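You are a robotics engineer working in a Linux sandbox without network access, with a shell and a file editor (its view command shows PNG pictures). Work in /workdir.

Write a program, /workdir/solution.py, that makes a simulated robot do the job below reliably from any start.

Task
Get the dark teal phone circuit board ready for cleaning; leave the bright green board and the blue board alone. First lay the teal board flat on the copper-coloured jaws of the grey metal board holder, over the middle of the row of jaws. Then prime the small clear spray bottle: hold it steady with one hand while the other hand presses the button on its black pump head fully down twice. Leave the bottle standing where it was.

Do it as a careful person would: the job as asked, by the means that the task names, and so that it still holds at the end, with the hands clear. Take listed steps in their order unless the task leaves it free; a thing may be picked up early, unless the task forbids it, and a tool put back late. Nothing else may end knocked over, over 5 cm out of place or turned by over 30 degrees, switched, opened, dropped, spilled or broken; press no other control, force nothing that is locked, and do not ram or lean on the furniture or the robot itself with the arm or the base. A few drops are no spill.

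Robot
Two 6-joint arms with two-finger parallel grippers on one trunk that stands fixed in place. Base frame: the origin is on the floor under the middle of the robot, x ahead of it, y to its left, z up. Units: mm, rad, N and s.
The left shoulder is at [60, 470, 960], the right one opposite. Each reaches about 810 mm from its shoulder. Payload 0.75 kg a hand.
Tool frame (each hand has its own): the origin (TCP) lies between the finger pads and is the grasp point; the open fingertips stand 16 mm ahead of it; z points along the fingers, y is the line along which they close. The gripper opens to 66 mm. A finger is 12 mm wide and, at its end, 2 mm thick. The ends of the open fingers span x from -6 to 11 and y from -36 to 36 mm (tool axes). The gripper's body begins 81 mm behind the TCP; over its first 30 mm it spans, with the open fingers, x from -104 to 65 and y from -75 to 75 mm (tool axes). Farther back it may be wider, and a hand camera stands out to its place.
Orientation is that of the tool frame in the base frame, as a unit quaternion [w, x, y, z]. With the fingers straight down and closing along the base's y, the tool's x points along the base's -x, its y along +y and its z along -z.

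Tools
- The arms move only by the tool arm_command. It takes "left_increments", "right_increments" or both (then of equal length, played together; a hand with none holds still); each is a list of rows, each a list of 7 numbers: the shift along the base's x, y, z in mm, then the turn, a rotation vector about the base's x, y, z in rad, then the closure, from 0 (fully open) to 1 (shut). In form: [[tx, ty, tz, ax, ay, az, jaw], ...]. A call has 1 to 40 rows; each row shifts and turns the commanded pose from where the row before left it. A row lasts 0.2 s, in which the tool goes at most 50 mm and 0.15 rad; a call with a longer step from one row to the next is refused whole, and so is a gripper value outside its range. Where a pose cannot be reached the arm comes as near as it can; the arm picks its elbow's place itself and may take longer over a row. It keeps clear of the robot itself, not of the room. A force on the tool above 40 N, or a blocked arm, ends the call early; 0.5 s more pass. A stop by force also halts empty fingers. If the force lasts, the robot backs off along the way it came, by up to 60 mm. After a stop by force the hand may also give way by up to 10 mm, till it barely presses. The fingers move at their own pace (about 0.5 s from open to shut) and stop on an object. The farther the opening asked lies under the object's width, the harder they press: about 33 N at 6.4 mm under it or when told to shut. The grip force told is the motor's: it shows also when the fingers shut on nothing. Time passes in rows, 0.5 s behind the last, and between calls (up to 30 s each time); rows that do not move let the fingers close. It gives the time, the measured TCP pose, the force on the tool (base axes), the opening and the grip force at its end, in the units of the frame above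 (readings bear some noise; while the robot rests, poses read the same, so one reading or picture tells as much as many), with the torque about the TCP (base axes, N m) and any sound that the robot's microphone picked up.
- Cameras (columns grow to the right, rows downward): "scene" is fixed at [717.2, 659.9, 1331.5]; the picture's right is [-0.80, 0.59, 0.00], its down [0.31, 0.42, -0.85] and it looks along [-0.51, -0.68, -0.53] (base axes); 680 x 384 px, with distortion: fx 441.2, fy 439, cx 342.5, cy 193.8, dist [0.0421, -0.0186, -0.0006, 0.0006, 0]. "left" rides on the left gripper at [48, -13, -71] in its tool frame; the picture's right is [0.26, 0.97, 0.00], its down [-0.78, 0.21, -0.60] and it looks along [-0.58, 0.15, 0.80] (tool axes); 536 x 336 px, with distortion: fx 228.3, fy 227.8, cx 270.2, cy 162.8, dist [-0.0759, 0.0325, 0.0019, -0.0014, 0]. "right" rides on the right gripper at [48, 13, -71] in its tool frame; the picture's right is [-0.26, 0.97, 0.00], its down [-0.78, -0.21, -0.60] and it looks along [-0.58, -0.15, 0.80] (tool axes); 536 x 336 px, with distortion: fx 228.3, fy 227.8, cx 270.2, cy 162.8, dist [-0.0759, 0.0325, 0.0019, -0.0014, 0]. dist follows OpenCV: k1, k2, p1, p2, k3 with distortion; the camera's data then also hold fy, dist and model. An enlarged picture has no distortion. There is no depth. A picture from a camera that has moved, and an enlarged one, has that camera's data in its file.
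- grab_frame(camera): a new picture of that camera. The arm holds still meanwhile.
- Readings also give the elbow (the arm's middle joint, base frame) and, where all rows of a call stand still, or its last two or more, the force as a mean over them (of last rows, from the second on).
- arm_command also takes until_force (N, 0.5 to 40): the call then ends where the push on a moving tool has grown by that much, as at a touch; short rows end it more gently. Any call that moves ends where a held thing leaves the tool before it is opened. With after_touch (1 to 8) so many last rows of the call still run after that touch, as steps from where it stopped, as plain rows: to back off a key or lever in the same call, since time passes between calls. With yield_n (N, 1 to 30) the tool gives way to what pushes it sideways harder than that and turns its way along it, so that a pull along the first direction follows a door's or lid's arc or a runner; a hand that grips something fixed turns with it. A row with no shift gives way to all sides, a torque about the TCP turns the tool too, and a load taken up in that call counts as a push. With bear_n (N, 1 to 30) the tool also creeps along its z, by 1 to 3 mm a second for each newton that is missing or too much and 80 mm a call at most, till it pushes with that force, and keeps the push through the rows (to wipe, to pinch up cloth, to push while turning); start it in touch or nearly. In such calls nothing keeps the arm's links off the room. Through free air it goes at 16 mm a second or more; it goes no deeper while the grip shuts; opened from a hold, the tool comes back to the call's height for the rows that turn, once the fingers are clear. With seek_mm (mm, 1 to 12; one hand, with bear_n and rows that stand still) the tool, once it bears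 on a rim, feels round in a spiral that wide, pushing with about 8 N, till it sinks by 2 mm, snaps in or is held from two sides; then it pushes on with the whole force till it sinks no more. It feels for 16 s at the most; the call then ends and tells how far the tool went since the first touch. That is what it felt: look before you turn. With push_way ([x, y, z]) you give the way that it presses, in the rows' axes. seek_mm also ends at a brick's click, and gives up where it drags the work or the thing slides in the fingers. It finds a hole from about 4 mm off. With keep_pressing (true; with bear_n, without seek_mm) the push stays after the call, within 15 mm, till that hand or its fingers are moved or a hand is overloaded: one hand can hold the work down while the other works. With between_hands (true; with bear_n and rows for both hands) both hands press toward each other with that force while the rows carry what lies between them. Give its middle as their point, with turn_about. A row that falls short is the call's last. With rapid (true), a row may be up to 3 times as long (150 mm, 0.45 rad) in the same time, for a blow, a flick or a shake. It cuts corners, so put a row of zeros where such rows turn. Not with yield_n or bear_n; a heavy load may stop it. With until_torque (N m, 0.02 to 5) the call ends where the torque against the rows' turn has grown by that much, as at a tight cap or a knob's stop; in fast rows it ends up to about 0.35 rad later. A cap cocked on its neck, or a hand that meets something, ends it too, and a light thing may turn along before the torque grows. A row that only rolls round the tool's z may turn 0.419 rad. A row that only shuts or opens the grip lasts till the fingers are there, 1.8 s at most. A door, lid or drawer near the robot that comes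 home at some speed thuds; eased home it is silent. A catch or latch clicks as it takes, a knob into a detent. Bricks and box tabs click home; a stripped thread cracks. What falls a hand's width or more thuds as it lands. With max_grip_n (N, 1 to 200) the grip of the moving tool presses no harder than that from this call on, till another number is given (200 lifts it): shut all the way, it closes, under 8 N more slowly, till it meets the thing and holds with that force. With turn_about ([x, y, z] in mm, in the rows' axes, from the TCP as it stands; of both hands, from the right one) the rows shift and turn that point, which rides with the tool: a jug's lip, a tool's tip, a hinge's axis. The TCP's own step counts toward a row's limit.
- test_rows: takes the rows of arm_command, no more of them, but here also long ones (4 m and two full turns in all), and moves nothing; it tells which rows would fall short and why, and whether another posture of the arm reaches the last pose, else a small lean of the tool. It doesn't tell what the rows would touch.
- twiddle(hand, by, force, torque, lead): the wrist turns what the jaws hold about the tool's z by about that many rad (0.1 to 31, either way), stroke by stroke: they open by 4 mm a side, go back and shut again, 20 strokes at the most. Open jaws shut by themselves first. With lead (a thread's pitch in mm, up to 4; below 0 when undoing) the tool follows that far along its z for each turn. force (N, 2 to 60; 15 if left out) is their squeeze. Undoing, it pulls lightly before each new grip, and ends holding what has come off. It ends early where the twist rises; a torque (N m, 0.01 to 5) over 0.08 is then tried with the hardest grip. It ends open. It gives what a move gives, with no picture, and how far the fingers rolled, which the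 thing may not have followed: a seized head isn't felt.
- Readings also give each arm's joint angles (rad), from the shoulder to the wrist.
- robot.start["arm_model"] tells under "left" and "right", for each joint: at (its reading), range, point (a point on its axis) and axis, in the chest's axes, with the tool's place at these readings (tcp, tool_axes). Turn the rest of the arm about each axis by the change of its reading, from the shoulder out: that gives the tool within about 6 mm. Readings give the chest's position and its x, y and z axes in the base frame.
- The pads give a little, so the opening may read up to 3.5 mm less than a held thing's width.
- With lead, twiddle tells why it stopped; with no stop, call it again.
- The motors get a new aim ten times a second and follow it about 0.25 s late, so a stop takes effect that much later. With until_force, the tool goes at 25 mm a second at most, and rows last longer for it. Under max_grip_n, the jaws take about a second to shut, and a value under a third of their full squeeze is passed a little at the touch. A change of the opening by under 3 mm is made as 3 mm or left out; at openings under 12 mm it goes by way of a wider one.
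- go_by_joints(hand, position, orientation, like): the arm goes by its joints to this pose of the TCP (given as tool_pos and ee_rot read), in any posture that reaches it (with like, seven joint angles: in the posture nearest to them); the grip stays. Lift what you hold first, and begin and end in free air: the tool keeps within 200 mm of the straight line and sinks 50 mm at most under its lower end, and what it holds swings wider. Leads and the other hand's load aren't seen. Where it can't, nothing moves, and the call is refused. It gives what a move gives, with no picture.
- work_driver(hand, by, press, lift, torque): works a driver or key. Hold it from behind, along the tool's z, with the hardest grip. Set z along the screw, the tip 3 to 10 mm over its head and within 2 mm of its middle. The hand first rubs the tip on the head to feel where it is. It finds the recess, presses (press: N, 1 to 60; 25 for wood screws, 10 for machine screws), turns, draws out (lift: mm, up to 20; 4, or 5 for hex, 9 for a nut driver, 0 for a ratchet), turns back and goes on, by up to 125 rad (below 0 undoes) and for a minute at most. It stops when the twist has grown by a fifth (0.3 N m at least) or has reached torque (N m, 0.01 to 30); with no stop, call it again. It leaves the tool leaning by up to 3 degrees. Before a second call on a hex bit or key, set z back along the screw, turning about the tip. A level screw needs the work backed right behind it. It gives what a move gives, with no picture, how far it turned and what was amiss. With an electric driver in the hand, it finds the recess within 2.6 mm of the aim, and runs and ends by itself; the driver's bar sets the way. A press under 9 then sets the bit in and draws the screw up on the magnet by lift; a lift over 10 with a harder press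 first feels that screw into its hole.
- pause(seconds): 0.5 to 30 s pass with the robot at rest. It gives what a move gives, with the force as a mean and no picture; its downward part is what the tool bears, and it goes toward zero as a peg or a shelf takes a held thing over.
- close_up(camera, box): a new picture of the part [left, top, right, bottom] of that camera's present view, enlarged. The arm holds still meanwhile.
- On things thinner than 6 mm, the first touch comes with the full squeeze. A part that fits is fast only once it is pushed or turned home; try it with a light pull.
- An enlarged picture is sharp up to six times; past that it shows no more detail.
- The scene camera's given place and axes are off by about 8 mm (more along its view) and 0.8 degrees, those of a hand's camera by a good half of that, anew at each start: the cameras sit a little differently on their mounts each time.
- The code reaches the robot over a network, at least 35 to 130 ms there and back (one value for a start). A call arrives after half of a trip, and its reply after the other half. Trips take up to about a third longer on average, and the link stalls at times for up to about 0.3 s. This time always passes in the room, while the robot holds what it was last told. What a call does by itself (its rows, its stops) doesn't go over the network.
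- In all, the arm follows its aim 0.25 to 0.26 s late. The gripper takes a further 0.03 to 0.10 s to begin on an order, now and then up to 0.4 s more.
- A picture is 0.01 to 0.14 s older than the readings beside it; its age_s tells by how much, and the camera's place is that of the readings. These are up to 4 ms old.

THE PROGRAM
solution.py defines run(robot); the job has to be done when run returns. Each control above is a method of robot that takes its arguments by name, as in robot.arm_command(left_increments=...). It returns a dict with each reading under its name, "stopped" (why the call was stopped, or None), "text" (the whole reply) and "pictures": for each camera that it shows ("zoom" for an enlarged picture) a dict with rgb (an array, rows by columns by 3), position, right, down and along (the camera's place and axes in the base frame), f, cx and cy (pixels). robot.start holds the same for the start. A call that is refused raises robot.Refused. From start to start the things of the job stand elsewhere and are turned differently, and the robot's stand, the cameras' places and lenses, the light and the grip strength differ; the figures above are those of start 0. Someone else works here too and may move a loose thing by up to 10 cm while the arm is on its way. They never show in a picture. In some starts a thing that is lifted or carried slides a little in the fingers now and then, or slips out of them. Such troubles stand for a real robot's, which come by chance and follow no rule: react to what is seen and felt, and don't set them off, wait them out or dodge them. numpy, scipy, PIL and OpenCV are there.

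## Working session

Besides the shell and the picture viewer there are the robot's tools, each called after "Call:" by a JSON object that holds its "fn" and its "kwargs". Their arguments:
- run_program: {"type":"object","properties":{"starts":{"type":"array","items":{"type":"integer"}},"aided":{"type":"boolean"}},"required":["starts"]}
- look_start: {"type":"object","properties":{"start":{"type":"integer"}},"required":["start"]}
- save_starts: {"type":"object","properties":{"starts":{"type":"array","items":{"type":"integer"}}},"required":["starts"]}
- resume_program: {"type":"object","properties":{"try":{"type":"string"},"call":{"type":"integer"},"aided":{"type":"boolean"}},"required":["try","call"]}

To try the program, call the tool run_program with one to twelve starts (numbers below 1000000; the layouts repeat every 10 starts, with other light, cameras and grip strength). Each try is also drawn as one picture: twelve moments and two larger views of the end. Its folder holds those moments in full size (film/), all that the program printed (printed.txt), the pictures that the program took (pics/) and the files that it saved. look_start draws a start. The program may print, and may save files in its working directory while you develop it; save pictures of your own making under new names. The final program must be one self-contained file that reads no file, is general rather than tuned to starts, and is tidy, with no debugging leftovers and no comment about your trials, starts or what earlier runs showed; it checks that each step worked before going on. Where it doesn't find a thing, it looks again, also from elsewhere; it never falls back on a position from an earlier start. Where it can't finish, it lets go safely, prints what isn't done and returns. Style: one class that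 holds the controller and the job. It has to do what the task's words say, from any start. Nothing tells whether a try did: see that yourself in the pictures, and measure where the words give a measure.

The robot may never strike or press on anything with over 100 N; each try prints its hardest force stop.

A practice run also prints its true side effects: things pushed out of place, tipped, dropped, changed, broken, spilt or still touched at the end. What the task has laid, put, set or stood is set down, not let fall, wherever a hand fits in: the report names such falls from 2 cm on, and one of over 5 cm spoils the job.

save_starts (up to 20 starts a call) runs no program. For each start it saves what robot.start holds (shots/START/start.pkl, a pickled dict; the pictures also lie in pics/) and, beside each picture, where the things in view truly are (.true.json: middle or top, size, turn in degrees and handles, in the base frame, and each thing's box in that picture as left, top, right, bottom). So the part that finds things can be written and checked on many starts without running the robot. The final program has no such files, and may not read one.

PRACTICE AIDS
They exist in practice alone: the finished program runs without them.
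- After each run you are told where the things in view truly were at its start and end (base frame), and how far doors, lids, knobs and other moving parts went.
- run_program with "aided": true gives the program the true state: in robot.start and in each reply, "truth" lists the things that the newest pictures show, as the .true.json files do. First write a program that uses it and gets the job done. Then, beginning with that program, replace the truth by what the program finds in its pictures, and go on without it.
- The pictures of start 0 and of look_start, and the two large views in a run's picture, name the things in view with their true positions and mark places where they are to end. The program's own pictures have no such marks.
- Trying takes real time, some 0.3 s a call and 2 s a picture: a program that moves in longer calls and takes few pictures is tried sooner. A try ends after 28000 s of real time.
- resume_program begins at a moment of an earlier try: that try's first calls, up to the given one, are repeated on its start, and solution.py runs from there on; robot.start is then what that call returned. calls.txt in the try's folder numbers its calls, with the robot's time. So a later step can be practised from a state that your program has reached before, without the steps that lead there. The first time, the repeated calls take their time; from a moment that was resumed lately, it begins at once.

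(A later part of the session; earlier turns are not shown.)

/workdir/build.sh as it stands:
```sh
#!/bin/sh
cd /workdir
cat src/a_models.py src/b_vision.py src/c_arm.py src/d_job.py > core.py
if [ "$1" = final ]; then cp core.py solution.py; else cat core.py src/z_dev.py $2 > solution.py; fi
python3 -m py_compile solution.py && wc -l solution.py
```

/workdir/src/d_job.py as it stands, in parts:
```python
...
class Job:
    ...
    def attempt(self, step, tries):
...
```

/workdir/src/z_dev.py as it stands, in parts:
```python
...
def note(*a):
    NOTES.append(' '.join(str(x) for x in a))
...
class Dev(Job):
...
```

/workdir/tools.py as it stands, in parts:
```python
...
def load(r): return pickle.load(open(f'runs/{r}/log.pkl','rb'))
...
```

Call:
{"fn": "run_program", "kwargs": {"starts": [49,50,51,52,53,54,55,56]}}

```text
start 49: the program ran to its end; ended at 198 s after 129 calls; force stops 0; side effects: none; picture: runs/018_start49/film.png
truly, at the start (base frame, mm): phone mainboard middle [512.0, 283.0, 742.0], turned -22.0 degrees; board holder jaws top [471.0, 50.0, 760.0], turned -90.0 degrees; small spray bottle middle [430.0, -100.0, 792.0], turned -90.0 degrees; spray button middle [430.0, -100.0, 865.0], slid to -0.0 (shut 0.0, open 4.0); spray pump head middle [430.0, -100.0, 800.0], turned -90.0 degrees; chip clamp slider middle [423.0, 96.0, 757.0], slid to 0.0 (shut 0.0, open 20.0); chip clamp lever middle [419.0, 33.0, 757.0], turned to 0.0 degrees (shut 0.0, open 80.0); left holder jaw middle [471.0, 79.0, 757.0], slid to 0.0 (shut -4.0, open 16.0); holder screw knob middle [471.0, 93.0, 751.0], turned to 0.0 degrees (shut -480.0, open 1920.0); circuit board holder middle [451.0, 50.0, 752.0], turned -90.0 degrees; right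 holder jaw middle [471.0, 21.0, 757.0], slid to -0.0 (shut -4.0, open 16.0); phone mainboard middle [585.0, -316.0, 746.0], turned -89.0 degrees; cotton swab middle [638.0, 280.0, 742.0], turned -138.0 degrees
truly, at the end (base frame, mm): phone mainboard middle [471.0, 51.0, 766.0], turned -89.0 degrees; board holder jaws top [471.0, 50.0, 760.0], turned -90.0 degrees; small spray bottle middle [431.0, -99.0, 792.0], turned -90.0 degrees; spray button middle [431.0, -99.0, 865.0], slid to -0.0 (shut 0.0, open 4.0); spray pump head middle [431.0, -99.0, 800.0], turned -90.0 degrees; chip clamp slider middle [423.0, 96.0, 757.0], slid to 0.0 (shut 0.0, open 20.0); chip clamp lever middle [419.0, 33.0, 757.0], turned to 0.0 degrees (shut 0.0, open 80.0); left holder jaw middle [471.0, 79.0, 757.0], slid to 0.0 (shut -4.0, open 16.0); holder screw knob middle [471.0, 93.0, 751.0], turned to 0.0 degrees (shut -480.0, open 1920.0); circuit board holder middle [451.0, 50.0, 752.0], turned -90.0 degrees; right holder jaw middle [471.0, 21.0, 757.0], slid to 0.0 (shut -4.0, open 16.0); phone mainboard middle [585.0, -316.0, 746.0], turned -89.0 degrees; cotton swab middle [638.0, 280.0, 742.0], turned -138.0 degrees
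truly, parts that move: spray button slides from 0 (shut) to 4 (open) mm: -0 at the start, -0 to 4.4 on the way, -0 at the end; chip clamp slider slides from 0 (shut) to 20 (open) mm: 0 at the start, 0 to 0 on the way, 0 at the end; chip clamp lever turns from 0 (shut) to 80 (open) degrees: 0 at the start, 0 to 0 on the way, 0 at the end; left holder jaw slides from -4 (shut) to 16 (open) mm: 0 at the start, 0 to 0 on the way, 0 at the end; holder screw knob turns from -480 (shut) to 1920 (open) degrees: 0 at the start, 0 to 0 on the way, 0 at the end; right holder jaw slides from -4 (shut) to 16 (open) mm: -0 at the start, -0 to -0 on the way, 0 at the end
Done: the teal board lies on the holder and the bottle is primed.

start 50: the program ran to its end; ended at 196 s after 123 calls; force stops 0; side effects: none; picture: runs/018_start50/film.png
truly, at the start (base frame, mm): phone mainboard middle [354.0, 294.0, 742.0], turned 97.0 degrees; board holder jaws top [521.0, 100.0, 760.0], turned -90.0 degrees; small spray bottle middle [480.0, -50.0, 792.0], turned -90.0 degrees; spray button middle [480.0, -50.0, 865.0], slid to -0.0 (shut 0.0, open 4.0); spray pump head middle [480.0, -50.0, 800.0], turned -90.0 degrees; chip clamp lever middle [469.0, 83.0, 757.0], turned to 0.0 degrees (shut 0.0, open 80.0); right holder jaw middle [521.0, 71.0, 757.0], slid to -0.0 (shut -4.0, open 16.0); circuit board holder middle [501.0, 100.0, 752.0], turned -90.0 degrees; chip clamp slider middle [473.0, 145.0, 757.0], slid to 0.0 (shut 0.0, open 20.0); left holder jaw middle [521.0, 129.0, 757.0], slid to 0.0 (shut -4.0, open 16.0); holder screw knob middle [521.0, 143.0, 751.0], turned to 0.0 degrees (shut -480.0, open 1920.0); phone mainboard middle [635.0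, -266.0, 746.0], turned -89.0 degrees
truly, at the end (base frame, mm): phone mainboard middle [521.0, 99.0, 766.0], turned 90.0 degrees; board holder jaws top [521.0, 100.0, 760.0], turned -90.0 degrees; small spray bottle middle [479.0, -51.0, 792.0], turned -90.0 degrees; spray button middle [479.0, -51.0, 865.0], slid to -0.0 (shut 0.0, open 4.0); spray pump head middle [479.0, -51.0, 800.0], turned -90.0 degrees; chip clamp lever middle [469.0, 83.0, 757.0], turned to 0.0 degrees (shut 0.0, open 80.0); right holder jaw middle [521.0, 71.0, 757.0], slid to -0.0 (shut -4.0, open 16.0); circuit board holder middle [501.0, 100.0, 752.0], turned -90.0 degrees; chip clamp slider middle [473.0, 145.0, 757.0], slid to 0.0 (shut 0.0, open 20.0); left holder jaw middle [521.0, 129.0, 757.0], slid to -0.0 (shut -4.0, open 16.0); holder screw knob middle [521.0, 143.0, 751.0], turned to -0.0 degrees (shut -480.0, open 1920.0); phone mainboard middle [635.0, -266.0, 746.0], turned -89.0 degrees
truly, parts that move: spray button slides from 0 (shut) to 4 (open) mm: -0 at the start, -0 to 4.4 on the way, -0 at the end; chip clamp lever turns from 0 (shut) to 80 (open) degrees: 0 at the start, 0 to 0 on the way, 0 at the end; right holder jaw slides from -4 (shut) to 16 (open) mm: -0 at the start, -0 to -0 on the way, -0 at the end; chip clamp slider slides from 0 (shut) to 20 (open) mm: 0 at the start, 0 to 0 on the way, 0 at the end; left holder jaw slides from -4 (shut) to 16 (open) mm: 0 at the start, 0 to 0 on the way, -0 at the end; holder screw knob turns from -480 (shut) to 1920 (open) degrees: 0 at the start, 0 to 0 on the way, -0 at the end
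Done: the teal board lies on the holder and the bottle is primed.

start 51: the program ran to its end; ended at 239 s after 155 calls; force stops 0; side effects: none; picture: runs/018_start51/film.png
truly, at the start (base frame, mm): phone mainboard middle [517.0, 237.0, 742.0], turned 118.0 degrees; board holder jaws top [471.0, 50.0, 760.0], turned -90.0 degrees; small spray bottle middle [430.0, -100.0, 792.0], turned -90.0 degrees; spray button middle [430.0, -100.0, 865.0], slid to -0.0 (shut 0.0, open 4.0); chip clamp slider middle [423.0, 96.0, 757.0], slid to 0.0 (shut 0.0, open 20.0); spray pump head middle [430.0, -100.0, 800.0], turned -90.0 degrees; chip clamp lever middle [419.0, 33.0, 757.0], turned to 0.0 degrees (shut 0.0, open 80.0); left holder jaw middle [471.0, 79.0, 757.0], slid to 0.0 (shut -4.0, open 16.0); holder screw knob middle [471.0, 93.0, 751.0], turned to 0.0 degrees (shut -480.0, open 1920.0); circuit board holder middle [451.0, 50.0, 752.0], turned -90.0 degrees; right holder jaw middle [471.0, 21.0, 757.0], slid to -0.0 (shut -4.0, open 16.0)
truly, at the end (base frame, mm): phone mainboard middle [471.0, 51.0, 766.0], turned 90.0 degrees; board holder jaws top [471.0, 50.0, 760.0], turned -90.0 degrees; small spray bottle middle [430.0, -100.0, 792.0], turned -90.0 degrees; spray button middle [430.0, -100.0, 865.0], slid to -0.0 (shut 0.0, open 4.0); chip clamp slider middle [423.0, 95.0, 757.0], slid to 0.0 (shut 0.0, open 20.0); spray pump head middle [430.0, -100.0, 800.0], turned -90.0 degrees; chip clamp lever middle [419.0, 33.0, 757.0], turned to 0.0 degrees (shut 0.0, open 80.0); left holder jaw middle [471.0, 79.0, 757.0], slid to -0.0 (shut -4.0, open 16.0); holder screw knob middle [471.0, 93.0, 751.0], turned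 to -0.0 degrees (shut -480.0, open 1920.0); circuit board holder middle [450.0, 50.0, 752.0], turned -90.0 degrees; right holder jaw middle [471.0, 21.0, 757.0], slid to -0.0 (shut -4.0, open 16.0)
truly, parts that move: spray button slides from 0 (shut) to 4 (open) mm: -0 at the start, -0 to 4.4 on the way, -0 at the end; chip clamp slider slides from 0 (shut) to 20 (open) mm: 0 at the start, 0 to 0 on the way, 0 at the end; chip clamp lever turns from 0 (shut) to 80 (open) degrees: 0 at the start, 0 to 0 on the way, 0 at the end; left holder jaw slides from -4 (shut) to 16 (open) mm: 0 at the start, 0 to 0 on the way, -0 at the end; holder screw knob turns from -480 (shut) to 1920 (open) degrees: 0 at the start, 0 to 0 on the way, -0 at the end; right holder jaw slides from -4 (shut) to 16 (open) mm: -0 at the start, -0 to -0 on the way, -0 at the end
Letting go, since a move was stopped: stopped in row 3 (left hand): the held thing left the tool; the commanded pose is now the measured one.
Done: the teal board lies on the holder and the bottle is primed.

start 52: the program ran to its end; ended at 220 s after 144 calls; force stops 0; side effects: none; picture: runs/018_start52/film.png
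truly, at the start (base frame, mm): phone mainboard middle [523.0, 337.0, 742.0], turned 141.0 degrees; board holder jaws top [521.0, 50.0, 760.0], turned -90.0 degrees; small spray bottle middle [480.0, -100.0, 792.0], turned -90.0 degrees; spray button middle [480.0, -100.0, 865.0], slid to -0.0 (shut 0.0, open 4.0); spray pump head middle [480.0, -100.0, 800.0], turned -90.0 degrees; chip clamp slider middle [473.0, 95.0, 757.0], slid to 0.0 (shut 0.0, open 20.0); chip clamp lever middle [469.0, 33.0, 757.0], turned to 0.0 degrees (shut 0.0, open 80.0); left holder jaw middle [521.0, 79.0, 757.0], slid to 0.0 (shut -4.0, open 16.0); holder screw knob middle [521.0, 93.0, 751.0], turned to 0.0 degrees (shut -480.0, open 1920.0); circuit board holder middle [501.0, 50.0, 752.0], turned -90.0 degrees; right holder jaw middle [521.0, 21.0, 757.0], slid to -0.0 (shut -4.0, open 16.0)
truly, at the end (base frame, mm): phone mainboard middle [521.0, 49.0, 766.0], turned 90.0 degrees; board holder jaws top [521.0, 50.0, 760.0], turned -90.0 degrees; small spray bottle middle [481.0, -99.0, 792.0], turned -90.0 degrees; spray button middle [481.0, -99.0, 865.0], slid to -0.0 (shut 0.0, open 4.0); spray pump head middle [481.0, -99.0, 800.0], turned -90.0 degrees; chip clamp slider middle [473.0, 95.0, 757.0], slid to 0.0 (shut 0.0, open 20.0); chip clamp lever middle [469.0, 33.0, 757.0], turned to 0.0 degrees (shut 0.0, open 80.0); left holder jaw middle [521.0, 79.0, 757.0], slid to -0.0 (shut -4.0, open 16.0); holder screw knob middle [521.0, 93.0, 751.0], turned to -0.0 degrees (shut -480.0, open 1920.0); circuit board holder middle [501.0, 50.0, 752.0], turned -90.0 degrees; right holder jaw middle [521.0, 21.0, 757.0], slid to -0.0 (shut -4.0, open 16.0)
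truly, parts that move: spray button slides from 0 (shut) to 4 (open) mm: -0 at the start, -0 to 4.4 on the way, -0 at the end; chip clamp slider slides from 0 (shut) to 20 (open) mm: 0 at the start, 0 to 0 on the way, 0 at the end; chip clamp lever turns from 0 (shut) to 80 (open) degrees: 0 at the start, 0 to 0 on the way, 0 at the end; left holder jaw slides from -4 (shut) to 16 (open) mm: 0 at the start, 0 to 0 on the way, -0 at the end; holder screw knob turns from -480 (shut) to 1920 (open) degrees: 0 at the start, 0 to 0 on the way, -0 at the end; right holder jaw slides from -4 (shut) to 16 (open) mm: -0 at the start, -0 to -0 on the way, -0 at the end
Letting go, since the board has moved.
Done: the teal board lies on the holder and the bottle is primed.

start 53: the program ran to its end; ended at 232 s after 145 calls; force stops 0; side effects: none; picture: runs/018_start53/film.png
truly, at the start (base frame, mm): phone mainboard middle [275.0, 228.0, 742.0], turned -24.0 degrees; board holder jaws top [421.0, 50.0, 760.0], turned -90.0 degrees; small spray bottle middle [380.0, -100.0, 792.0], turned -90.0 degrees; spray button middle [380.0, -100.0, 865.0], slid to -0.0 (shut 0.0, open 4.0); spray pump head middle [380.0, -100.0, 800.0], turned -90.0 degrees; chip clamp slider middle [373.0, 95.0, 757.0], slid to 0.0 (shut 0.0, open 20.0); chip clamp lever middle [369.0, 33.0, 757.0], turned to 0.0 degrees (shut 0.0, open 80.0); left holder jaw middle [421.0, 79.0, 757.0], slid to 0.0 (shut -4.0, open 16.0); holder screw knob middle [421.0, 93.0, 751.0], turned to 0.0 degrees (shut -480.0, open 1920.0); circuit board holder middle [401.0, 50.0, 752.0], turned -90.0 degrees; right holder jaw middle [421.0, 21.0, 757.0], slid to -0.0 (shut -4.0,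 open 16.0); cotton swab middle [588.0, 279.0, 742.0], turned -138.0 degrees; cotton swab middle [626.0, 218.0, 742.0], turned -96.0 degrees; flat precision screwdriver middle [656.0, 44.0, 746.0], turned 14.0 degrees; cross precision screwdriver middle [671.0, 90.0, 746.0], turned -6.0 degrees
truly, at the end (base frame, mm): phone mainboard middle [420.0, 51.0, 766.0], turned 90.0 degrees; board holder jaws top [421.0, 50.0, 760.0], turned -90.0 degrees; small spray bottle middle [381.0, -99.0, 792.0], turned -90.0 degrees; spray button middle [381.0, -99.0, 865.0], slid to -0.0 (shut 0.0, open 4.0); spray pump head middle [381.0, -99.0, 800.0], turned -90.0 degrees; chip clamp slider middle [373.0, 95.0, 757.0], slid to 0.0 (shut 0.0, open 20.0); chip clamp lever middle [369.0, 33.0, 757.0], turned to 0.0 degrees (shut 0.0, open 80.0); left holder jaw middle [421.0, 79.0, 757.0], slid to -0.0 (shut -4.0, open 16.0); holder screw knob middle [421.0, 93.0, 751.0], turned to -0.0 degrees (shut -480.0, open 1920.0); circuit board holder middle [401.0, 50.0, 752.0], turned -90.0 degrees; right holder jaw middle [421.0, 21.0, 757.0], slid to -0.0 (shut -4.0, open 16.0); flat precision screwdriver middle [656.0, 44.0, 746.0], turned 14.0 degrees; cross precision screwdriver middle [671.0, 90.0, 746.0], turned -6.0 degrees
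truly, parts that move: spray button slides from 0 (shut) to 4 (open) mm: -0 at the start, -0 to 4.4 on the way, -0 at the end; chip clamp slider slides from 0 (shut) to 20 (open) mm: 0 at the start, 0 to 0 on the way, 0 at the end; chip clamp lever turns from 0 (shut) to 80 (open) degrees: 0 at the start, 0 to 0 on the way, 0 at the end; left holder jaw slides from -4 (shut) to 16 (open) mm: 0 at the start, 0 to 0 on the way, -0 at the end; holder screw knob turns from -480 (shut) to 1920 (open) degrees: 0 at the start, 0 to 0 on the way, -0 at the end; right holder jaw slides from -4 (shut) to 16 (open) mm: -0 at the start, -0 to -0 on the way, -0 at the end
Letting go, since the board has moved.
Done: the teal board lies on the holder and the bottle is primed.

start 54: the program ran to its end; ended at 192 s after 123 calls; force stops 0; side effects: none; picture: runs/018_start54/film.png
truly, at the start (base frame, mm): phone mainboard middle [307.0, 281.0, 742.0], turned 178.0 degrees; board holder jaws top [421.0, 50.0, 760.0], turned -90.0 degrees; small spray bottle middle [380.0, -100.0, 792.0], turned -90.0 degrees; spray button middle [380.0, -100.0, 865.0], slid to -0.0 (shut 0.0, open 4.0); spray pump head middle [380.0, -100.0, 800.0], turned -90.0 degrees; chip clamp slider middle [373.0, 95.0, 757.0], slid to 0.0 (shut 0.0, open 20.0); left holder jaw middle [421.0, 79.0, 757.0], slid to 0.0 (shut -4.0, open 16.0); holder screw knob middle [421.0, 93.0, 751.0], turned to 0.0 degrees (shut -480.0, open 1920.0); chip clamp lever middle [369.0, 33.0, 757.0], turned to 0.0 degrees (shut 0.0, open 80.0); circuit board holder middle [401.0, 50.0, 752.0], turned -90.0 degrees; right holder jaw middle [421.0, 21.0, 757.0], slid to -0.0 (shut -4.0,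 open 16.0); cotton swab middle [588.0, 279.0, 742.0], turned -138.0 degrees
truly, at the end (base frame, mm): phone mainboard middle [421.0, 48.0, 766.0], turned 90.0 degrees; board holder jaws top [421.0, 50.0, 760.0], turned -90.0 degrees; small spray bottle middle [382.0, -99.0, 792.0], turned -90.0 degrees; spray button middle [382.0, -99.0, 865.0], slid to -0.0 (shut 0.0, open 4.0); spray pump head middle [382.0, -99.0, 800.0], turned -90.0 degrees; chip clamp slider middle [373.0, 95.0, 757.0], slid to 0.0 (shut 0.0, open 20.0); left holder jaw middle [421.0, 79.0, 757.0], slid to -0.0 (shut -4.0, open 16.0); holder screw knob middle [421.0, 93.0, 751.0], turned to -0.0 degrees (shut -480.0, open 1920.0); chip clamp lever middle [369.0, 33.0, 757.0], turned to 0.0 degrees (shut 0.0, open 80.0); circuit board holder middle [401.0, 50.0, 752.0], turned -90.0 degrees; right holder jaw middle [421.0, 21.0, 757.0], slid to -0.0 (shut -4.0, open 16.0)
truly, parts that move: spray button slides from 0 (shut) to 4 (open) mm: -0 at the start, -0 to 4.4 on the way, -0 at the end; chip clamp slider slides from 0 (shut) to 20 (open) mm: 0 at the start, 0 to 0 on the way, 0 at the end; left holder jaw slides from -4 (shut) to 16 (open) mm: 0 at the start, 0 to 0 on the way, -0 at the end; holder screw knob turns from -480 (shut) to 1920 (open) degrees: 0 at the start, 0 to 0 on the way, -0 at the end; chip clamp lever turns from 0 (shut) to 80 (open) degrees: 0 at the start, 0 to 0 on the way, 0 at the end; right holder jaw slides from -4 (shut) to 16 (open) mm: -0 at the start, -0 to -0 on the way, -0 at the end
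Done: the teal board lies on the holder and the bottle is primed.

start 55: the program ran to its end; ended at 192 s after 127 calls; force stops 0; side effects: none; picture: runs/018_start55/film.png
truly, at the start (base frame, mm): phone mainboard middle [456.0, 244.0, 742.0], turned 25.0 degrees; board holder jaws top [521.0, 50.0, 760.0], turned -90.0 degrees; small spray bottle middle [480.0, -100.0, 792.0], turned -90.0 degrees; spray button middle [480.0, -100.0, 865.0], slid to -0.0 (shut 0.0, open 4.0); spray pump head middle [480.0, -100.0, 800.0], turned -90.0 degrees; chip clamp slider middle [473.0, 96.0, 757.0], slid to 0.0 (shut 0.0, open 20.0); chip clamp lever middle [469.0, 33.0, 757.0], turned to 0.0 degrees (shut 0.0, open 80.0); left holder jaw middle [521.0, 79.0, 757.0], slid to 0.0 (shut -4.0, open 16.0); holder screw knob middle [521.0, 93.0, 751.0], turned to 0.0 degrees (shut -480.0, open 1920.0); right holder jaw middle [521.0, 21.0, 757.0], slid to -0.0 (shut -4.0, open 16.0); circuit board holder middle [501.0, 50.0, 752.0], turned -90.0 degrees
truly, at the end (base frame, mm): phone mainboard middle [522.0, 49.0, 766.0], turned 90.0 degrees; board holder jaws top [521.0, 50.0, 760.0], turned -90.0 degrees; small spray bottle middle [478.0, -101.0, 792.0], turned -91.0 degrees; spray button middle [478.0, -101.0, 865.0], slid to -0.0 (shut 0.0, open 4.0); spray pump head middle [478.0, -101.0, 800.0], turned -91.0 degrees; chip clamp slider middle [473.0, 95.0, 757.0], slid to 0.0 (shut 0.0, open 20.0); chip clamp lever middle [469.0, 33.0, 757.0], turned to 0.0 degrees (shut 0.0, open 80.0); left holder jaw middle [521.0, 79.0, 757.0], slid to -0.0 (shut -4.0, open 16.0); holder screw knob middle [521.0, 93.0, 751.0], turned to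 -0.0 degrees (shut -480.0, open 1920.0); right holder jaw middle [521.0, 21.0, 757.0], slid to -0.0 (shut -4.0, open 16.0); circuit board holder middle [501.0, 50.0, 752.0], turned -90.0 degrees
truly, parts that move: spray button slides from 0 (shut) to 4 (open) mm: -0 at the start, -0 to 4.4 on the way, -0 at the end; chip clamp slider slides from 0 (shut) to 20 (open) mm: 0 at the start, 0 to 0 on the way, 0 at the end; chip clamp lever turns from 0 (shut) to 80 (open) degrees: 0 at the start, 0 to 0 on the way, 0 at the end; left holder jaw slides from -4 (shut) to 16 (open) mm: 0 at the start, 0 to 0 on the way, -0 at the end; holder screw knob turns from -480 (shut) to 1920 (open) degrees: 0 at the start, 0 to 0 on the way, -0 at the end; right holder jaw slides from -4 (shut) to 16 (open) mm: -0 at the start, -0 to -0 on the way, -0 at the end
Done: the teal board lies on the holder and the bottle is primed.

start 56: the program ran to its end; ended at 186 s after 121 calls; force stops 0; side effects: none; picture: runs/018_start56/film.png
truly, at the start (base frame, mm): phone mainboard middle [441.0, 294.0, 742.0], turned -143.0 degrees; board holder jaws top [521.0, 50.0, 760.0], turned -90.0 degrees; small spray bottle middle [480.0, -100.0, 792.0], turned -90.0 degrees; spray button middle [480.0, -100.0, 865.0], slid to -0.0 (shut 0.0, open 4.0); spray pump head middle [480.0, -100.0, 800.0], turned -90.0 degrees; chip clamp slider middle [473.0, 96.0, 757.0], slid to 0.0 (shut 0.0, open 20.0); chip clamp lever middle [469.0, 33.0, 757.0], turned to 0.0 degrees (shut 0.0, open 80.0); left holder jaw middle [521.0, 79.0, 757.0], slid to 0.0 (shut -4.0, open 16.0); circuit board holder middle [501.0, 50.0, 752.0], turned -90.0 degrees; holder screw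 knob middle [521.0, 93.0, 751.0], turned to 0.0 degrees (shut -480.0, open 1920.0); right holder jaw middle [521.0, 21.0, 757.0], slid to -0.0 (shut -4.0, open 16.0)
truly, at the end (base frame, mm): phone mainboard middle [523.0, 50.0, 766.0], turned -90.0 degrees; board holder jaws top [521.0, 50.0, 760.0], turned -90.0 degrees; small spray bottle middle [479.0, -100.0, 792.0], turned -88.0 degrees; spray button middle [479.0, -100.0, 865.0], slid to -0.0 (shut 0.0, open 4.0); spray pump head middle [479.0, -100.0, 800.0], turned -88.0 degrees; chip clamp slider middle [473.0, 96.0, 757.0], slid to 0.0 (shut 0.0, open 20.0); chip clamp lever middle [469.0, 33.0, 757.0], turned to 0.0 degrees (shut 0.0, open 80.0); left holder jaw middle [521.0, 79.0, 757.0], slid to -0.0 (shut -4.0, open 16.0); circuit board holder middle [501.0, 50.0, 752.0], turned -90.0 degrees; holder screw knob middle [521.0, 93.0, 751.0], turned to -0.0 degrees (shut -480.0, open 1920.0); right holder jaw middle [521.0, 21.0, 757.0], slid to -0.0 (shut -4.0, open 16.0)
truly, parts that move: spray button slides from 0 (shut) to 4 (open) mm: -0 at the start, -0 to 4.4 on the way, -0 at the end; chip clamp slider slides from 0 (shut) to 20 (open) mm: 0 at the start, 0 to 0 on the way, 0 at the end; chip clamp lever turns from 0 (shut) to 80 (open) degrees: 0 at the start, 0 to 0 on the way, 0 at the end; left holder jaw slides from -4 (shut) to 16 (open) mm: 0 at the start, 0 to 0 on the way, -0 at the end; holder screw knob turns from -480 (shut) to 1920 (open) degrees: 0 at the start, 0 to 0 on the way, -0 at the end; right holder jaw slides from -4 (shut) to 16 (open) mm: -0 at the start, -0 to -0 on the way, -0 at the end
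Done: the teal board lies on the holder and the bottle is primed.
```

```bash
cd /workdir && sed -i 's/re.findall(r.\\] F \\\[(.\*?)\\\]\\n.,T)/re.findall(r"\\] F \\[([^],]*)\\]\\n",T)/' scan.py && python3 scan.py 017 && python3 scan.py 018
```

```text
start40 Fmax 30 m b0.86 h0.73 l0.71 r0.77 l.99r.98 tilt ['1.4', '1.7'] tip 0.7 clk17N+1.4(0.0)25N clk8N+2.3(0.1)24N e ['0.98'] R 0
start41 Fmax 31 m b0.82 h0.73 l0.71 r0.81 l.99r.95 tilt ['2.1', '1.9'] tip -0.2 clk16N+1.2(-0.1)22N clk10N+2.0(0.1)26N e ['1.10'] R 0
start42 Fmax 35 m b0.77 h0.77 l0.69 r0.71 l.00r.99 tilt ['1.0', '0.9'] tip 2.7 clk18N+1.8(0.4)30N clk16N+2.4(0.6)27N e ['1.11'] R 0
start43 Fmax 37 m b0.02 h0.77 l0.67 r0.74 l.98r.99 tilt ['0.6', '1.2'] tip 0.2 clk19N+1.7(0.1)28N clk18N+2.0(0.2)32N e ['1.34'] R 1
start44 Fmax 36 m b0.10 h0.71 l0.73 r0.68 l.00r.98 tilt ['1.1', '1.1'] tip 0.3 clk12N+0.4(0.1)31N clk16N+0.7(0.1)34N e ['1.33'] R 1
start45 Fmax 33 m b0.86 h0.75 l0.64 r0.70 l.00r.99 tilt ['0.9', '1.7'] tip 2.3 clk18N+2.3(0.2)30N clk19N+2.0(0.0)30N e ['1.01'] R 0
start46 Fmax 34 m b0.07 h0.75 l0.68 r0.64 l.00r.96 tilt ['0.9', '3.0'] tip 2.5 clk14N+2.2(0.0)28N clk17N+2.5(1.2)23N e ['1.11'] R 1
start47 Fmax 30 m b0.89 h0.72 l0.69 r0.78 l.00r.97 tilt ['1.4', '1.4'] tip -0.4 clk14N+2.8(1.1)22N clk15N+2.3(0.4)24N e ['1.09'] R 0
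start48 Fmax 33 m b0.85 h0.72 l0.71 r0.88 l.97r.97 tilt ['1.5', '1.6'] tip 0.3 clk17N+1.8(0.1)28N clk13N+2.7(0.6)23N e ['1.11'] R 0
start49 Fmax 36 m b0.94 h0.74 l0.71 r0.36 l.98r.75r.96 tilt ['1.2', '0.9'] tip 1.5 - clk17N+1.6(-0.1)29N clk16N+0.9(0.5)30N e ['1.31'] R 1
start49 Fmax 32 m b0.93 h0.74 l0.75 r0.59 l.98r.74r.95 tilt ['0.9', '1.0'] tip 0.4 clk17N+1.0(-0.1)29N clk16N+2.4(0.7)27N e ['1.00'] R 0
start50 Fmax 29 m b0.88 h0.73 l0.71 r0.64 l.97r.98 tilt ['1.4', '1.3'] tip 0.2 clk15N+2.7(0.8)22N clk16N+2.5(1.4)19N e ['1.01'] R 0
start51 Fmax 33 m b0.93 h0.72 l0.74 r0.77 l.01r.91 tilt ['0.9', '1.3'] tip 0.8 clk14N+1.3(0.0)28N clk13N+1.6(-0.1)24N e ['1.07'] R 1
start52 Fmax 37 m b0.04 h0.77 l0.68 r0.77 l.00r.95 tilt ['1.7', '0.7'] tip 1.8 clk17N+1.6(0.1)31N clk17N+1.7(0.6)22N e ['0.94'] R 1
start53 Fmax 32 m b0.09 h0.79 l0.72 r0.78 l.99r.95 tilt ['0.8', '1.3'] tip 0.1 clk14N+2.1(-0.1)28N clk14N+1.4(0.0)30N e ['1.31'] R 1
start54 Fmax 34 m b0.91 h0.76 l0.73 r0.74 l.00r.97 tilt ['0.4', '1.5'] tip -0.7 clk17N+1.3(0.0)33N clk14N+1.9(0.2)32N e ['1.33'] R 0
start55 Fmax 34 m b0.87 h0.79 l0.71 r0.71 l.00r.97 tilt ['0.5', '1.1'] tip 1.6 clk16N+2.6(1.1)27N clk17N+1.9(0.3)24N e ['0.93'] R 0
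start56 Fmax 32 m b0.69 h0.75 l0.68 r0.77 l.00r.95 tilt ['1.6', '1.3'] tip 2.4 clk15N+1.5(0.1)21N clk12N+1.9(0.2)24N e ['0.96'] R 0
```

```bash
cd /workdir && python3 - <<'E'
import json
t=json.load(open('shots/0/pics/000_scene.true.json'))['things']
print([x for x in t if 'button' in x['name']])
E
cat > src/exp5.py <<'E'

_follow, _pressb = Dev.follow, Dev.press_button
def _f(self, hand, path):
    r = _follow(self, hand, path)
    if getattr(self, 'c0', None) is not None and self.clicks > self.c0 and len(path) == 3:
        self.robot.grab_frame(camera='left'); t = self.robot.truth
        t = t['things'] if isinstance(t, dict) else t
        b = [x for x in t if 'button' in x['name']]
        self.depths.append((b[0] if b else None, r[hand + '_contact_force'][2]))
    return r
def _p(self, plan):
    self.c0, self.depths = self.clicks, []
    try: _pressb(self, plan)
    finally:
        self.c0 = None
        note('DEPTHS', [({k: v for k, v in d.items() if 'sli' in k or 'joint' in k or 'mov' in k} if d else None, f) for d, f in self.depths], self.depths[-1:])
Dev.follow, Dev.press_button = _f, _p
Dev.run = lambda self: self.attempt(self.prime_bottle, 2)
E
./build.sh dev src/exp5.py
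```

```text
[{'name': 'spray button', 'centre': [480.0, -50.0, 865.0], 'handles': [[480.0, -50.0, 872.0]], 'moves': 'slides', 'axis': [0.0, 0.0, -1.0], 'now': -0.0, 'shut_open': [0.0, 4.0], 'box': [223, 196, 230, 207]}]
1166 solution.py
```

Call:
{"fn": "run_program", "kwargs": {"starts": [50,46,47], "aided": true}}

```text
start 50: the program ran to its end; ended at 100 s after 73 calls; force stops 0; side effects: none; picture: runs/019_start50/film.png
truly, at the start (base frame, mm): phone mainboard middle [354.0, 294.0, 742.0], turned 97.0 degrees; board holder jaws top [521.0, 100.0, 760.0], turned -90.0 degrees; small spray bottle middle [480.0, -50.0, 792.0], turned -90.0 degrees; spray button middle [480.0, -50.0, 865.0], slid to -0.0 (shut 0.0, open 4.0); spray pump head middle [480.0, -50.0, 800.0], turned -90.0 degrees; chip clamp lever middle [469.0, 83.0, 757.0], turned to 0.0 degrees (shut 0.0, open 80.0); right holder jaw middle [521.0, 71.0, 757.0], slid to -0.0 (shut -4.0, open 16.0); circuit board holder middle [501.0, 100.0, 752.0], turned -90.0 degrees; chip clamp slider middle [473.0, 145.0, 757.0], slid to 0.0 (shut 0.0, open 20.0); left holder jaw middle [521.0, 129.0, 757.0], slid to 0.0 (shut -4.0, open 16.0); holder screw knob middle [521.0, 143.0, 751.0], turned to 0.0 degrees (shut -480.0, open 1920.0); phone mainboard middle [635.0, -266.0, 746.0], turned -89.0 degrees
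truly, at the end (base frame, mm): phone mainboard middle [354.0, 294.0, 742.0], turned 97.0 degrees; board holder jaws top [521.0, 100.0, 760.0], turned -90.0 degrees; small spray bottle middle [479.0, -50.0, 792.0], turned -90.0 degrees; spray button middle [479.0, -50.0, 865.0], slid to -0.0 (shut 0.0, open 4.0); spray pump head middle [479.0, -50.0, 800.0], turned -90.0 degrees; chip clamp lever middle [469.0, 83.0, 757.0], turned to 0.0 degrees (shut 0.0, open 80.0); right holder jaw middle [521.0, 71.0, 757.0], slid to -0.0 (shut -4.0, open 16.0); circuit board holder middle [501.0, 100.0, 752.0], turned -90.0 degrees; chip clamp slider middle [473.0, 145.0, 757.0], slid to 0.0 (shut 0.0, open 20.0); left holder jaw middle [521.0, 129.0, 757.0], slid to 0.0 (shut -4.0, open 16.0); holder screw knob middle [521.0, 143.0, 751.0], turned to 0.0 degrees (shut -480.0, open 1920.0); microfibre cloth middle [703.0, -52.0, 743.0], its own corners [[605.0, 41.0, 743.0], [609.0, -145.0, 743.0], [795.0, -142.0, 743.0], [791.0, 43.0, 743.0]], 100% lying open; phone mainboard middle [635.0, -266.0, 746.0], turned -89.0 degrees; board tray middle [665.0, -265.0, 747.0], turned -88.0 degrees; phone mainboard middle [700.0, -264.0, 746.0], turned -86.0 degrees
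truly, parts that move: spray button slides from 0 (shut) to 4 (open) mm: -0 at the start, -0 to 4.4 on the way, -0 at the end; chip clamp lever turns from 0 (shut) to 80 (open) degrees: 0 at the start, 0 to 0 on the way, 0 at the end; right holder jaw slides from -4 (shut) to 16 (open) mm: -0 at the start, -0 to -0 on the way, -0 at the end; chip clamp slider slides from 0 (shut) to 20 (open) mm: 0 at the start, 0 to 0 on the way, 0 at the end; left holder jaw slides from -4 (shut) to 16 (open) mm: 0 at the start, 0 to 0 on the way, 0 at the end; holder screw knob turns from -480 (shut) to 1920 (open) degrees: 0 at the start, 0 to 0 on the way, 0 at the end

start 46: the program ran to its end; ended at 106 s after 75 calls; force stops 0; side effects: none; picture: runs/019_start46/film.png
truly, at the start (base frame, mm): phone mainboard middle [441.0, 294.0, 742.0], turned -143.0 degrees; board holder jaws top [521.0, 50.0, 760.0], turned -90.0 degrees; small spray bottle middle [480.0, -100.0, 792.0], turned -90.0 degrees; spray button middle [480.0, -100.0, 865.0], slid to -0.0 (shut 0.0, open 4.0); spray pump head middle [480.0, -100.0, 800.0], turned -90.0 degrees; chip clamp lever middle [469.0, 33.0, 757.0], turned to 0.0 degrees (shut 0.0, open 80.0); right holder jaw middle [521.0, 21.0, 757.0], slid to -0.0 (shut -4.0, open 16.0); circuit board holder middle [501.0, 50.0, 752.0], turned -90.0 degrees; chip clamp slider middle [473.0, 96.0, 757.0], slid to 0.0 (shut 0.0, open 20.0); left holder jaw middle [521.0, 79.0, 757.0], slid to 0.0 (shut -4.0, open 16.0); holder screw knob middle [521.0, 93.0, 751.0], turned to 0.0 degrees (shut -480.0, open 1920.0)
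truly, at the end (base frame, mm): phone mainboard middle [441.0, 294.0, 742.0], turned -143.0 degrees; board holder jaws top [521.0, 50.0, 760.0], turned -90.0 degrees; small spray bottle middle [480.0, -100.0, 792.0], turned -90.0 degrees; spray button middle [480.0, -100.0, 865.0], slid to -0.0 (shut 0.0, open 4.0); spray pump head middle [480.0, -100.0, 800.0], turned -90.0 degrees; chip clamp lever middle [469.0, 33.0, 757.0], turned to 0.0 degrees (shut 0.0, open 80.0); right holder jaw middle [521.0, 21.0, 757.0], slid to -0.0 (shut -4.0, open 16.0); circuit board holder middle [501.0, 50.0, 752.0], turned -90.0 degrees; chip clamp slider middle [473.0, 96.0, 757.0], slid to 0.0 (shut 0.0, open 20.0); left holder jaw middle [521.0, 79.0, 757.0], slid to 0.0 (shut -4.0, open 16.0); holder screw knob middle [521.0, 93.0, 751.0], turned to 0.0 degrees (shut -480.0, open 1920.0); microfibre cloth middle [703.0, -102.0, 743.0], its own corners [[605.0, -9.0, 743.0], [609.0, -195.0, 743.0], [795.0, -192.0, 743.0], [791.0, -6.0, 743.0]], 100% lying open; flat precision screwdriver middle [756.0, 44.0, 746.0], turned 14.0 degrees; cross precision screwdriver middle [771.0, 90.0, 746.0], turned -6.0 degrees; phone mainboard middle [635.0, -316.0, 746.0], turned -89.0 degrees; cotton swab middle [726.0, 218.0, 742.0], turned -96.0 degrees
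truly, parts that move: spray button slides from 0 (shut) to 4 (open) mm: -0 at the start, -0 to 4.4 on the way, -0 at the end; chip clamp lever turns from 0 (shut) to 80 (open) degrees: 0 at the start, 0 to 0 on the way, 0 at the end; right holder jaw slides from -4 (shut) to 16 (open) mm: -0 at the start, -0 to -0 on the way, -0 at the end; chip clamp slider slides from 0 (shut) to 20 (open) mm: 0 at the start, 0 to 0 on the way, 0 at the end; left holder jaw slides from -4 (shut) to 16 (open) mm: 0 at the start, 0 to 0 on the way, 0 at the end; holder screw knob turns from -480 (shut) to 1920 (open) degrees: 0 at the start, 0 to 0 on the way, 0 at the end

start 47: the program ran to its end; ended at 107 s after 76 calls; force stops 0; side effects: none; picture: runs/019_start47/film.png
truly, at the start (base frame, mm): phone mainboard middle [307.0, 279.0, 742.0], turned -34.0 degrees; board holder jaws top [421.0, 100.0, 760.0], turned -90.0 degrees; small spray bottle middle [380.0, -50.0, 792.0], turned -90.0 degrees; spray button middle [380.0, -50.0, 865.0], slid to -0.0 (shut 0.0, open 4.0); spray pump head middle [380.0, -50.0, 800.0], turned -90.0 degrees; chip clamp lever middle [369.0, 83.0, 757.0], turned to 0.0 degrees (shut 0.0, open 80.0); right holder jaw middle [421.0, 71.0, 757.0], slid to -0.0 (shut -4.0, open 16.0); circuit board holder middle [401.0, 100.0, 752.0], turned -90.0 degrees; chip clamp slider middle [373.0, 145.0, 757.0], slid to 0.0 (shut 0.0, open 20.0); left holder jaw middle [421.0, 129.0, 757.0], slid to 0.0 (shut -4.0, open 16.0); holder screw knob middle [421.0, 143.0, 751.0], turned to 0.0 degrees (shut -480.0, open 1920.0); microfibre cloth middle [603.0, -52.0, 743.0], its own corners [[505.0, 41.0, 743.0], [509.0,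 -145.0, 743.0], [695.0, -142.0, 743.0], [691.0, 43.0, 743.0]], 100% lying open; phone mainboard middle [535.0, -266.0, 746.0], turned -89.0 degrees; board tray middle [565.0, -265.0, 747.0], turned -88.0 degrees; flat precision screwdriver middle [656.0, 94.0, 746.0], turned 14.0 degrees; cotton swab middle [588.0, 329.0, 742.0], turned -138.0 degrees
truly, at the end (base frame, mm): phone mainboard middle [307.0, 279.0, 742.0], turned -34.0 degrees; board holder jaws top [421.0, 100.0, 760.0], turned -90.0 degrees; small spray bottle middle [379.0, -50.0, 792.0], turned -90.0 degrees; spray button middle [379.0, -50.0, 865.0], slid to -0.0 (shut 0.0, open 4.0); spray pump head middle [379.0, -50.0, 800.0], turned -90.0 degrees; chip clamp lever middle [369.0, 83.0, 757.0], turned to 0.0 degrees (shut 0.0, open 80.0); right holder jaw middle [421.0, 71.0, 757.0], slid to -0.0 (shut -4.0, open 16.0); circuit board holder middle [401.0, 100.0, 752.0], turned -90.0 degrees; chip clamp slider middle [373.0, 145.0, 757.0], slid to 0.0 (shut 0.0, open 20.0); left holder jaw middle [421.0, 129.0, 757.0], slid to 0.0 (shut -4.0, open 16.0); holder screw knob middle [421.0, 143.0, 751.0], turned to 0.0 degrees (shut -480.0, open 1920.0); microfibre cloth middle [603.0, -52.0, 743.0], its own corners [[505.0, 41.0, 743.0], [509.0, -145.0, 743.0], [695.0, -142.0, 743.0], [691.0, 43.0, 743.0]], 100% lying open; flat precision screwdriver middle [656.0, 94.0, 746.0], turned 14.0 degrees; phone mainboard middle [535.0, -266.0, 746.0], turned -89.0 degrees; board tray middle [565.0, -265.0, 747.0], turned -88.0 degrees; phone mainboard middle [600.0, -264.0, 746.0], turned -86.0 degrees
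truly, parts that move: spray button slides from 0 (shut) to 4 (open) mm: -0 at the start, -0 to 4.4 on the way, -0 at the end; chip clamp lever turns from 0 (shut) to 80 (open) degrees: 0 at the start, 0 to 0 on the way, 0 at the end; right holder jaw slides from -4 (shut) to 16 (open) mm: -0 at the start, -0 to -0 on the way, -0 at the end; chip clamp slider slides from 0 (shut) to 20 (open) mm: 0 at the start, 0 to 0 on the way, 0 at the end; left holder jaw slides from -4 (shut) to 16 (open) mm: 0 at the start, 0 to 0 on the way, 0 at the end; holder screw knob turns from -480 (shut) to 1920 (open) degrees: 0 at the start, 0 to 0 on the way, 0 at the end
```

```bash
cd /workdir && grep -H DEPTHS runs/019_start*/notes.txt | cut -c1-900
```

```text
runs/019_start46/notes.txt:DEPTHS [({'moves': 'slides'}, 15.9), ({'moves': 'slides'}, 20.3), ({'moves': 'slides'}, 22.2), ({'moves': 'slides'}, 18.5), ({'moves': 'slides'}, 24.8), ({'moves': 'slides'}, 31.8)] [({'name': 'spray button', 'centre': [480.0, -100.0, 861.0], 'handles': [[480.0, -100.0, 868.0]], 'moves': 'slides', 'axis': [0.0, 0.0, -1.0], 'now': 4.4, 'shut_open': [0.0, 4.0]}, 31.8)]
runs/019_start46/notes.txt:DEPTHS [({'moves': 'slides'}, 17.3), ({'moves': 'slides'}, 18.5), ({'moves': 'slides'}, 20.7), ({'moves': 'slides'}, 22.2), ({'moves': 'slides'}, 25.1), ({'moves': 'slides'}, 28.0)] [({'name': 'spray button', 'centre': [481.0, -99.0, 861.0], 'handles': [[481.0, -99.0, 868.0]], 'moves': 'slides', 'axis': [0.0, 0.0, -1.0], 'now': 4.4, 'shut_open': [0.0, 4.0]}, 28.0)]
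runs/019_start47/notes.txt:DEPTHS [({'moves': 'slides'}, 11.6), ({'moves': 'slides'}, 17.5), ({'moves': 'slides'}, 18.2), ({'moves': 'slides'}, 20.8), ({'moves': 'slides'}, 20.4), ({'moves': 'slides'}, 22.7)] [({'name': 'spray button', 'centre': [378.0, -52.0, 861.0], 'handles': [[377.0, -52.0, 868.0]], 'moves': 'slides', 'axis': [0.02, 0.01, -1.0], 'now': 4.4, 'shut_open': [0.0, 4.0]}, 22.7)]
runs/019_start47/notes.txt:DEPTHS [({'moves': 'slides'}, 11.5), ({'moves': 'slides'}, 15.3), ({'moves': 'slides'}, 17.2), ({'moves': 'slides'}, 22.5), ({'moves': 'slides'}, 18.0), ({'moves': 'slides'}, 27.1)] [({'name': 'spray button', 'centre': [378.0, -51.0, 861.0], 'handles': [[378.0, -51.0, 868.0]], 'moves': 'slides', 'axis': [0.01, 0.01, -1.0], 'now': 4.4, 'shut_open': [0.0, 4.0]}, 27.1)]
runs/019_start50/notes.txt:DEPTHS [({'moves': 'slides'}, 12.0), ({'moves': 'slides'}, 19.6), ({'moves': 'slides'}, 22.2), ({'moves': 'slides'}, 17.8), ({'moves': 'slides'}, 25.4), ({'moves': 'slides'}, 27.9)] [({'name': 'spray button', 'centre': [477.0, -52.0, 861.0], 'handles': [[477.0, -52.0, 868.0]], 'moves': 'slides', 'axis': [0.02, 0.01, -1.0], 'now': 4.4, 'shut_open': [0.0, 4.0]}, 27.9)]
runs/019_start50/notes.txt:DEPTHS [({'moves': 'slides'}, 11.5), ({'moves': 'slides'}, 11.3), ({'moves': 'slides'}, 18.4), ({'moves': 'slides'}, 18.5), ({'moves': 'slides'}, 23.3), ({'moves': 'slides'}, 23.0)] [({'name': 'spray button', 'centre': [478.0, -51.0, 861.0], 'handles': [[478.0, -51.0, 868.0]], 'moves': 'slides', 'axis': [0.01, 0.01, -1.0], 'now': 4.4, 'shut_open': [0.0, 4.0]}, 23.0)]
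```

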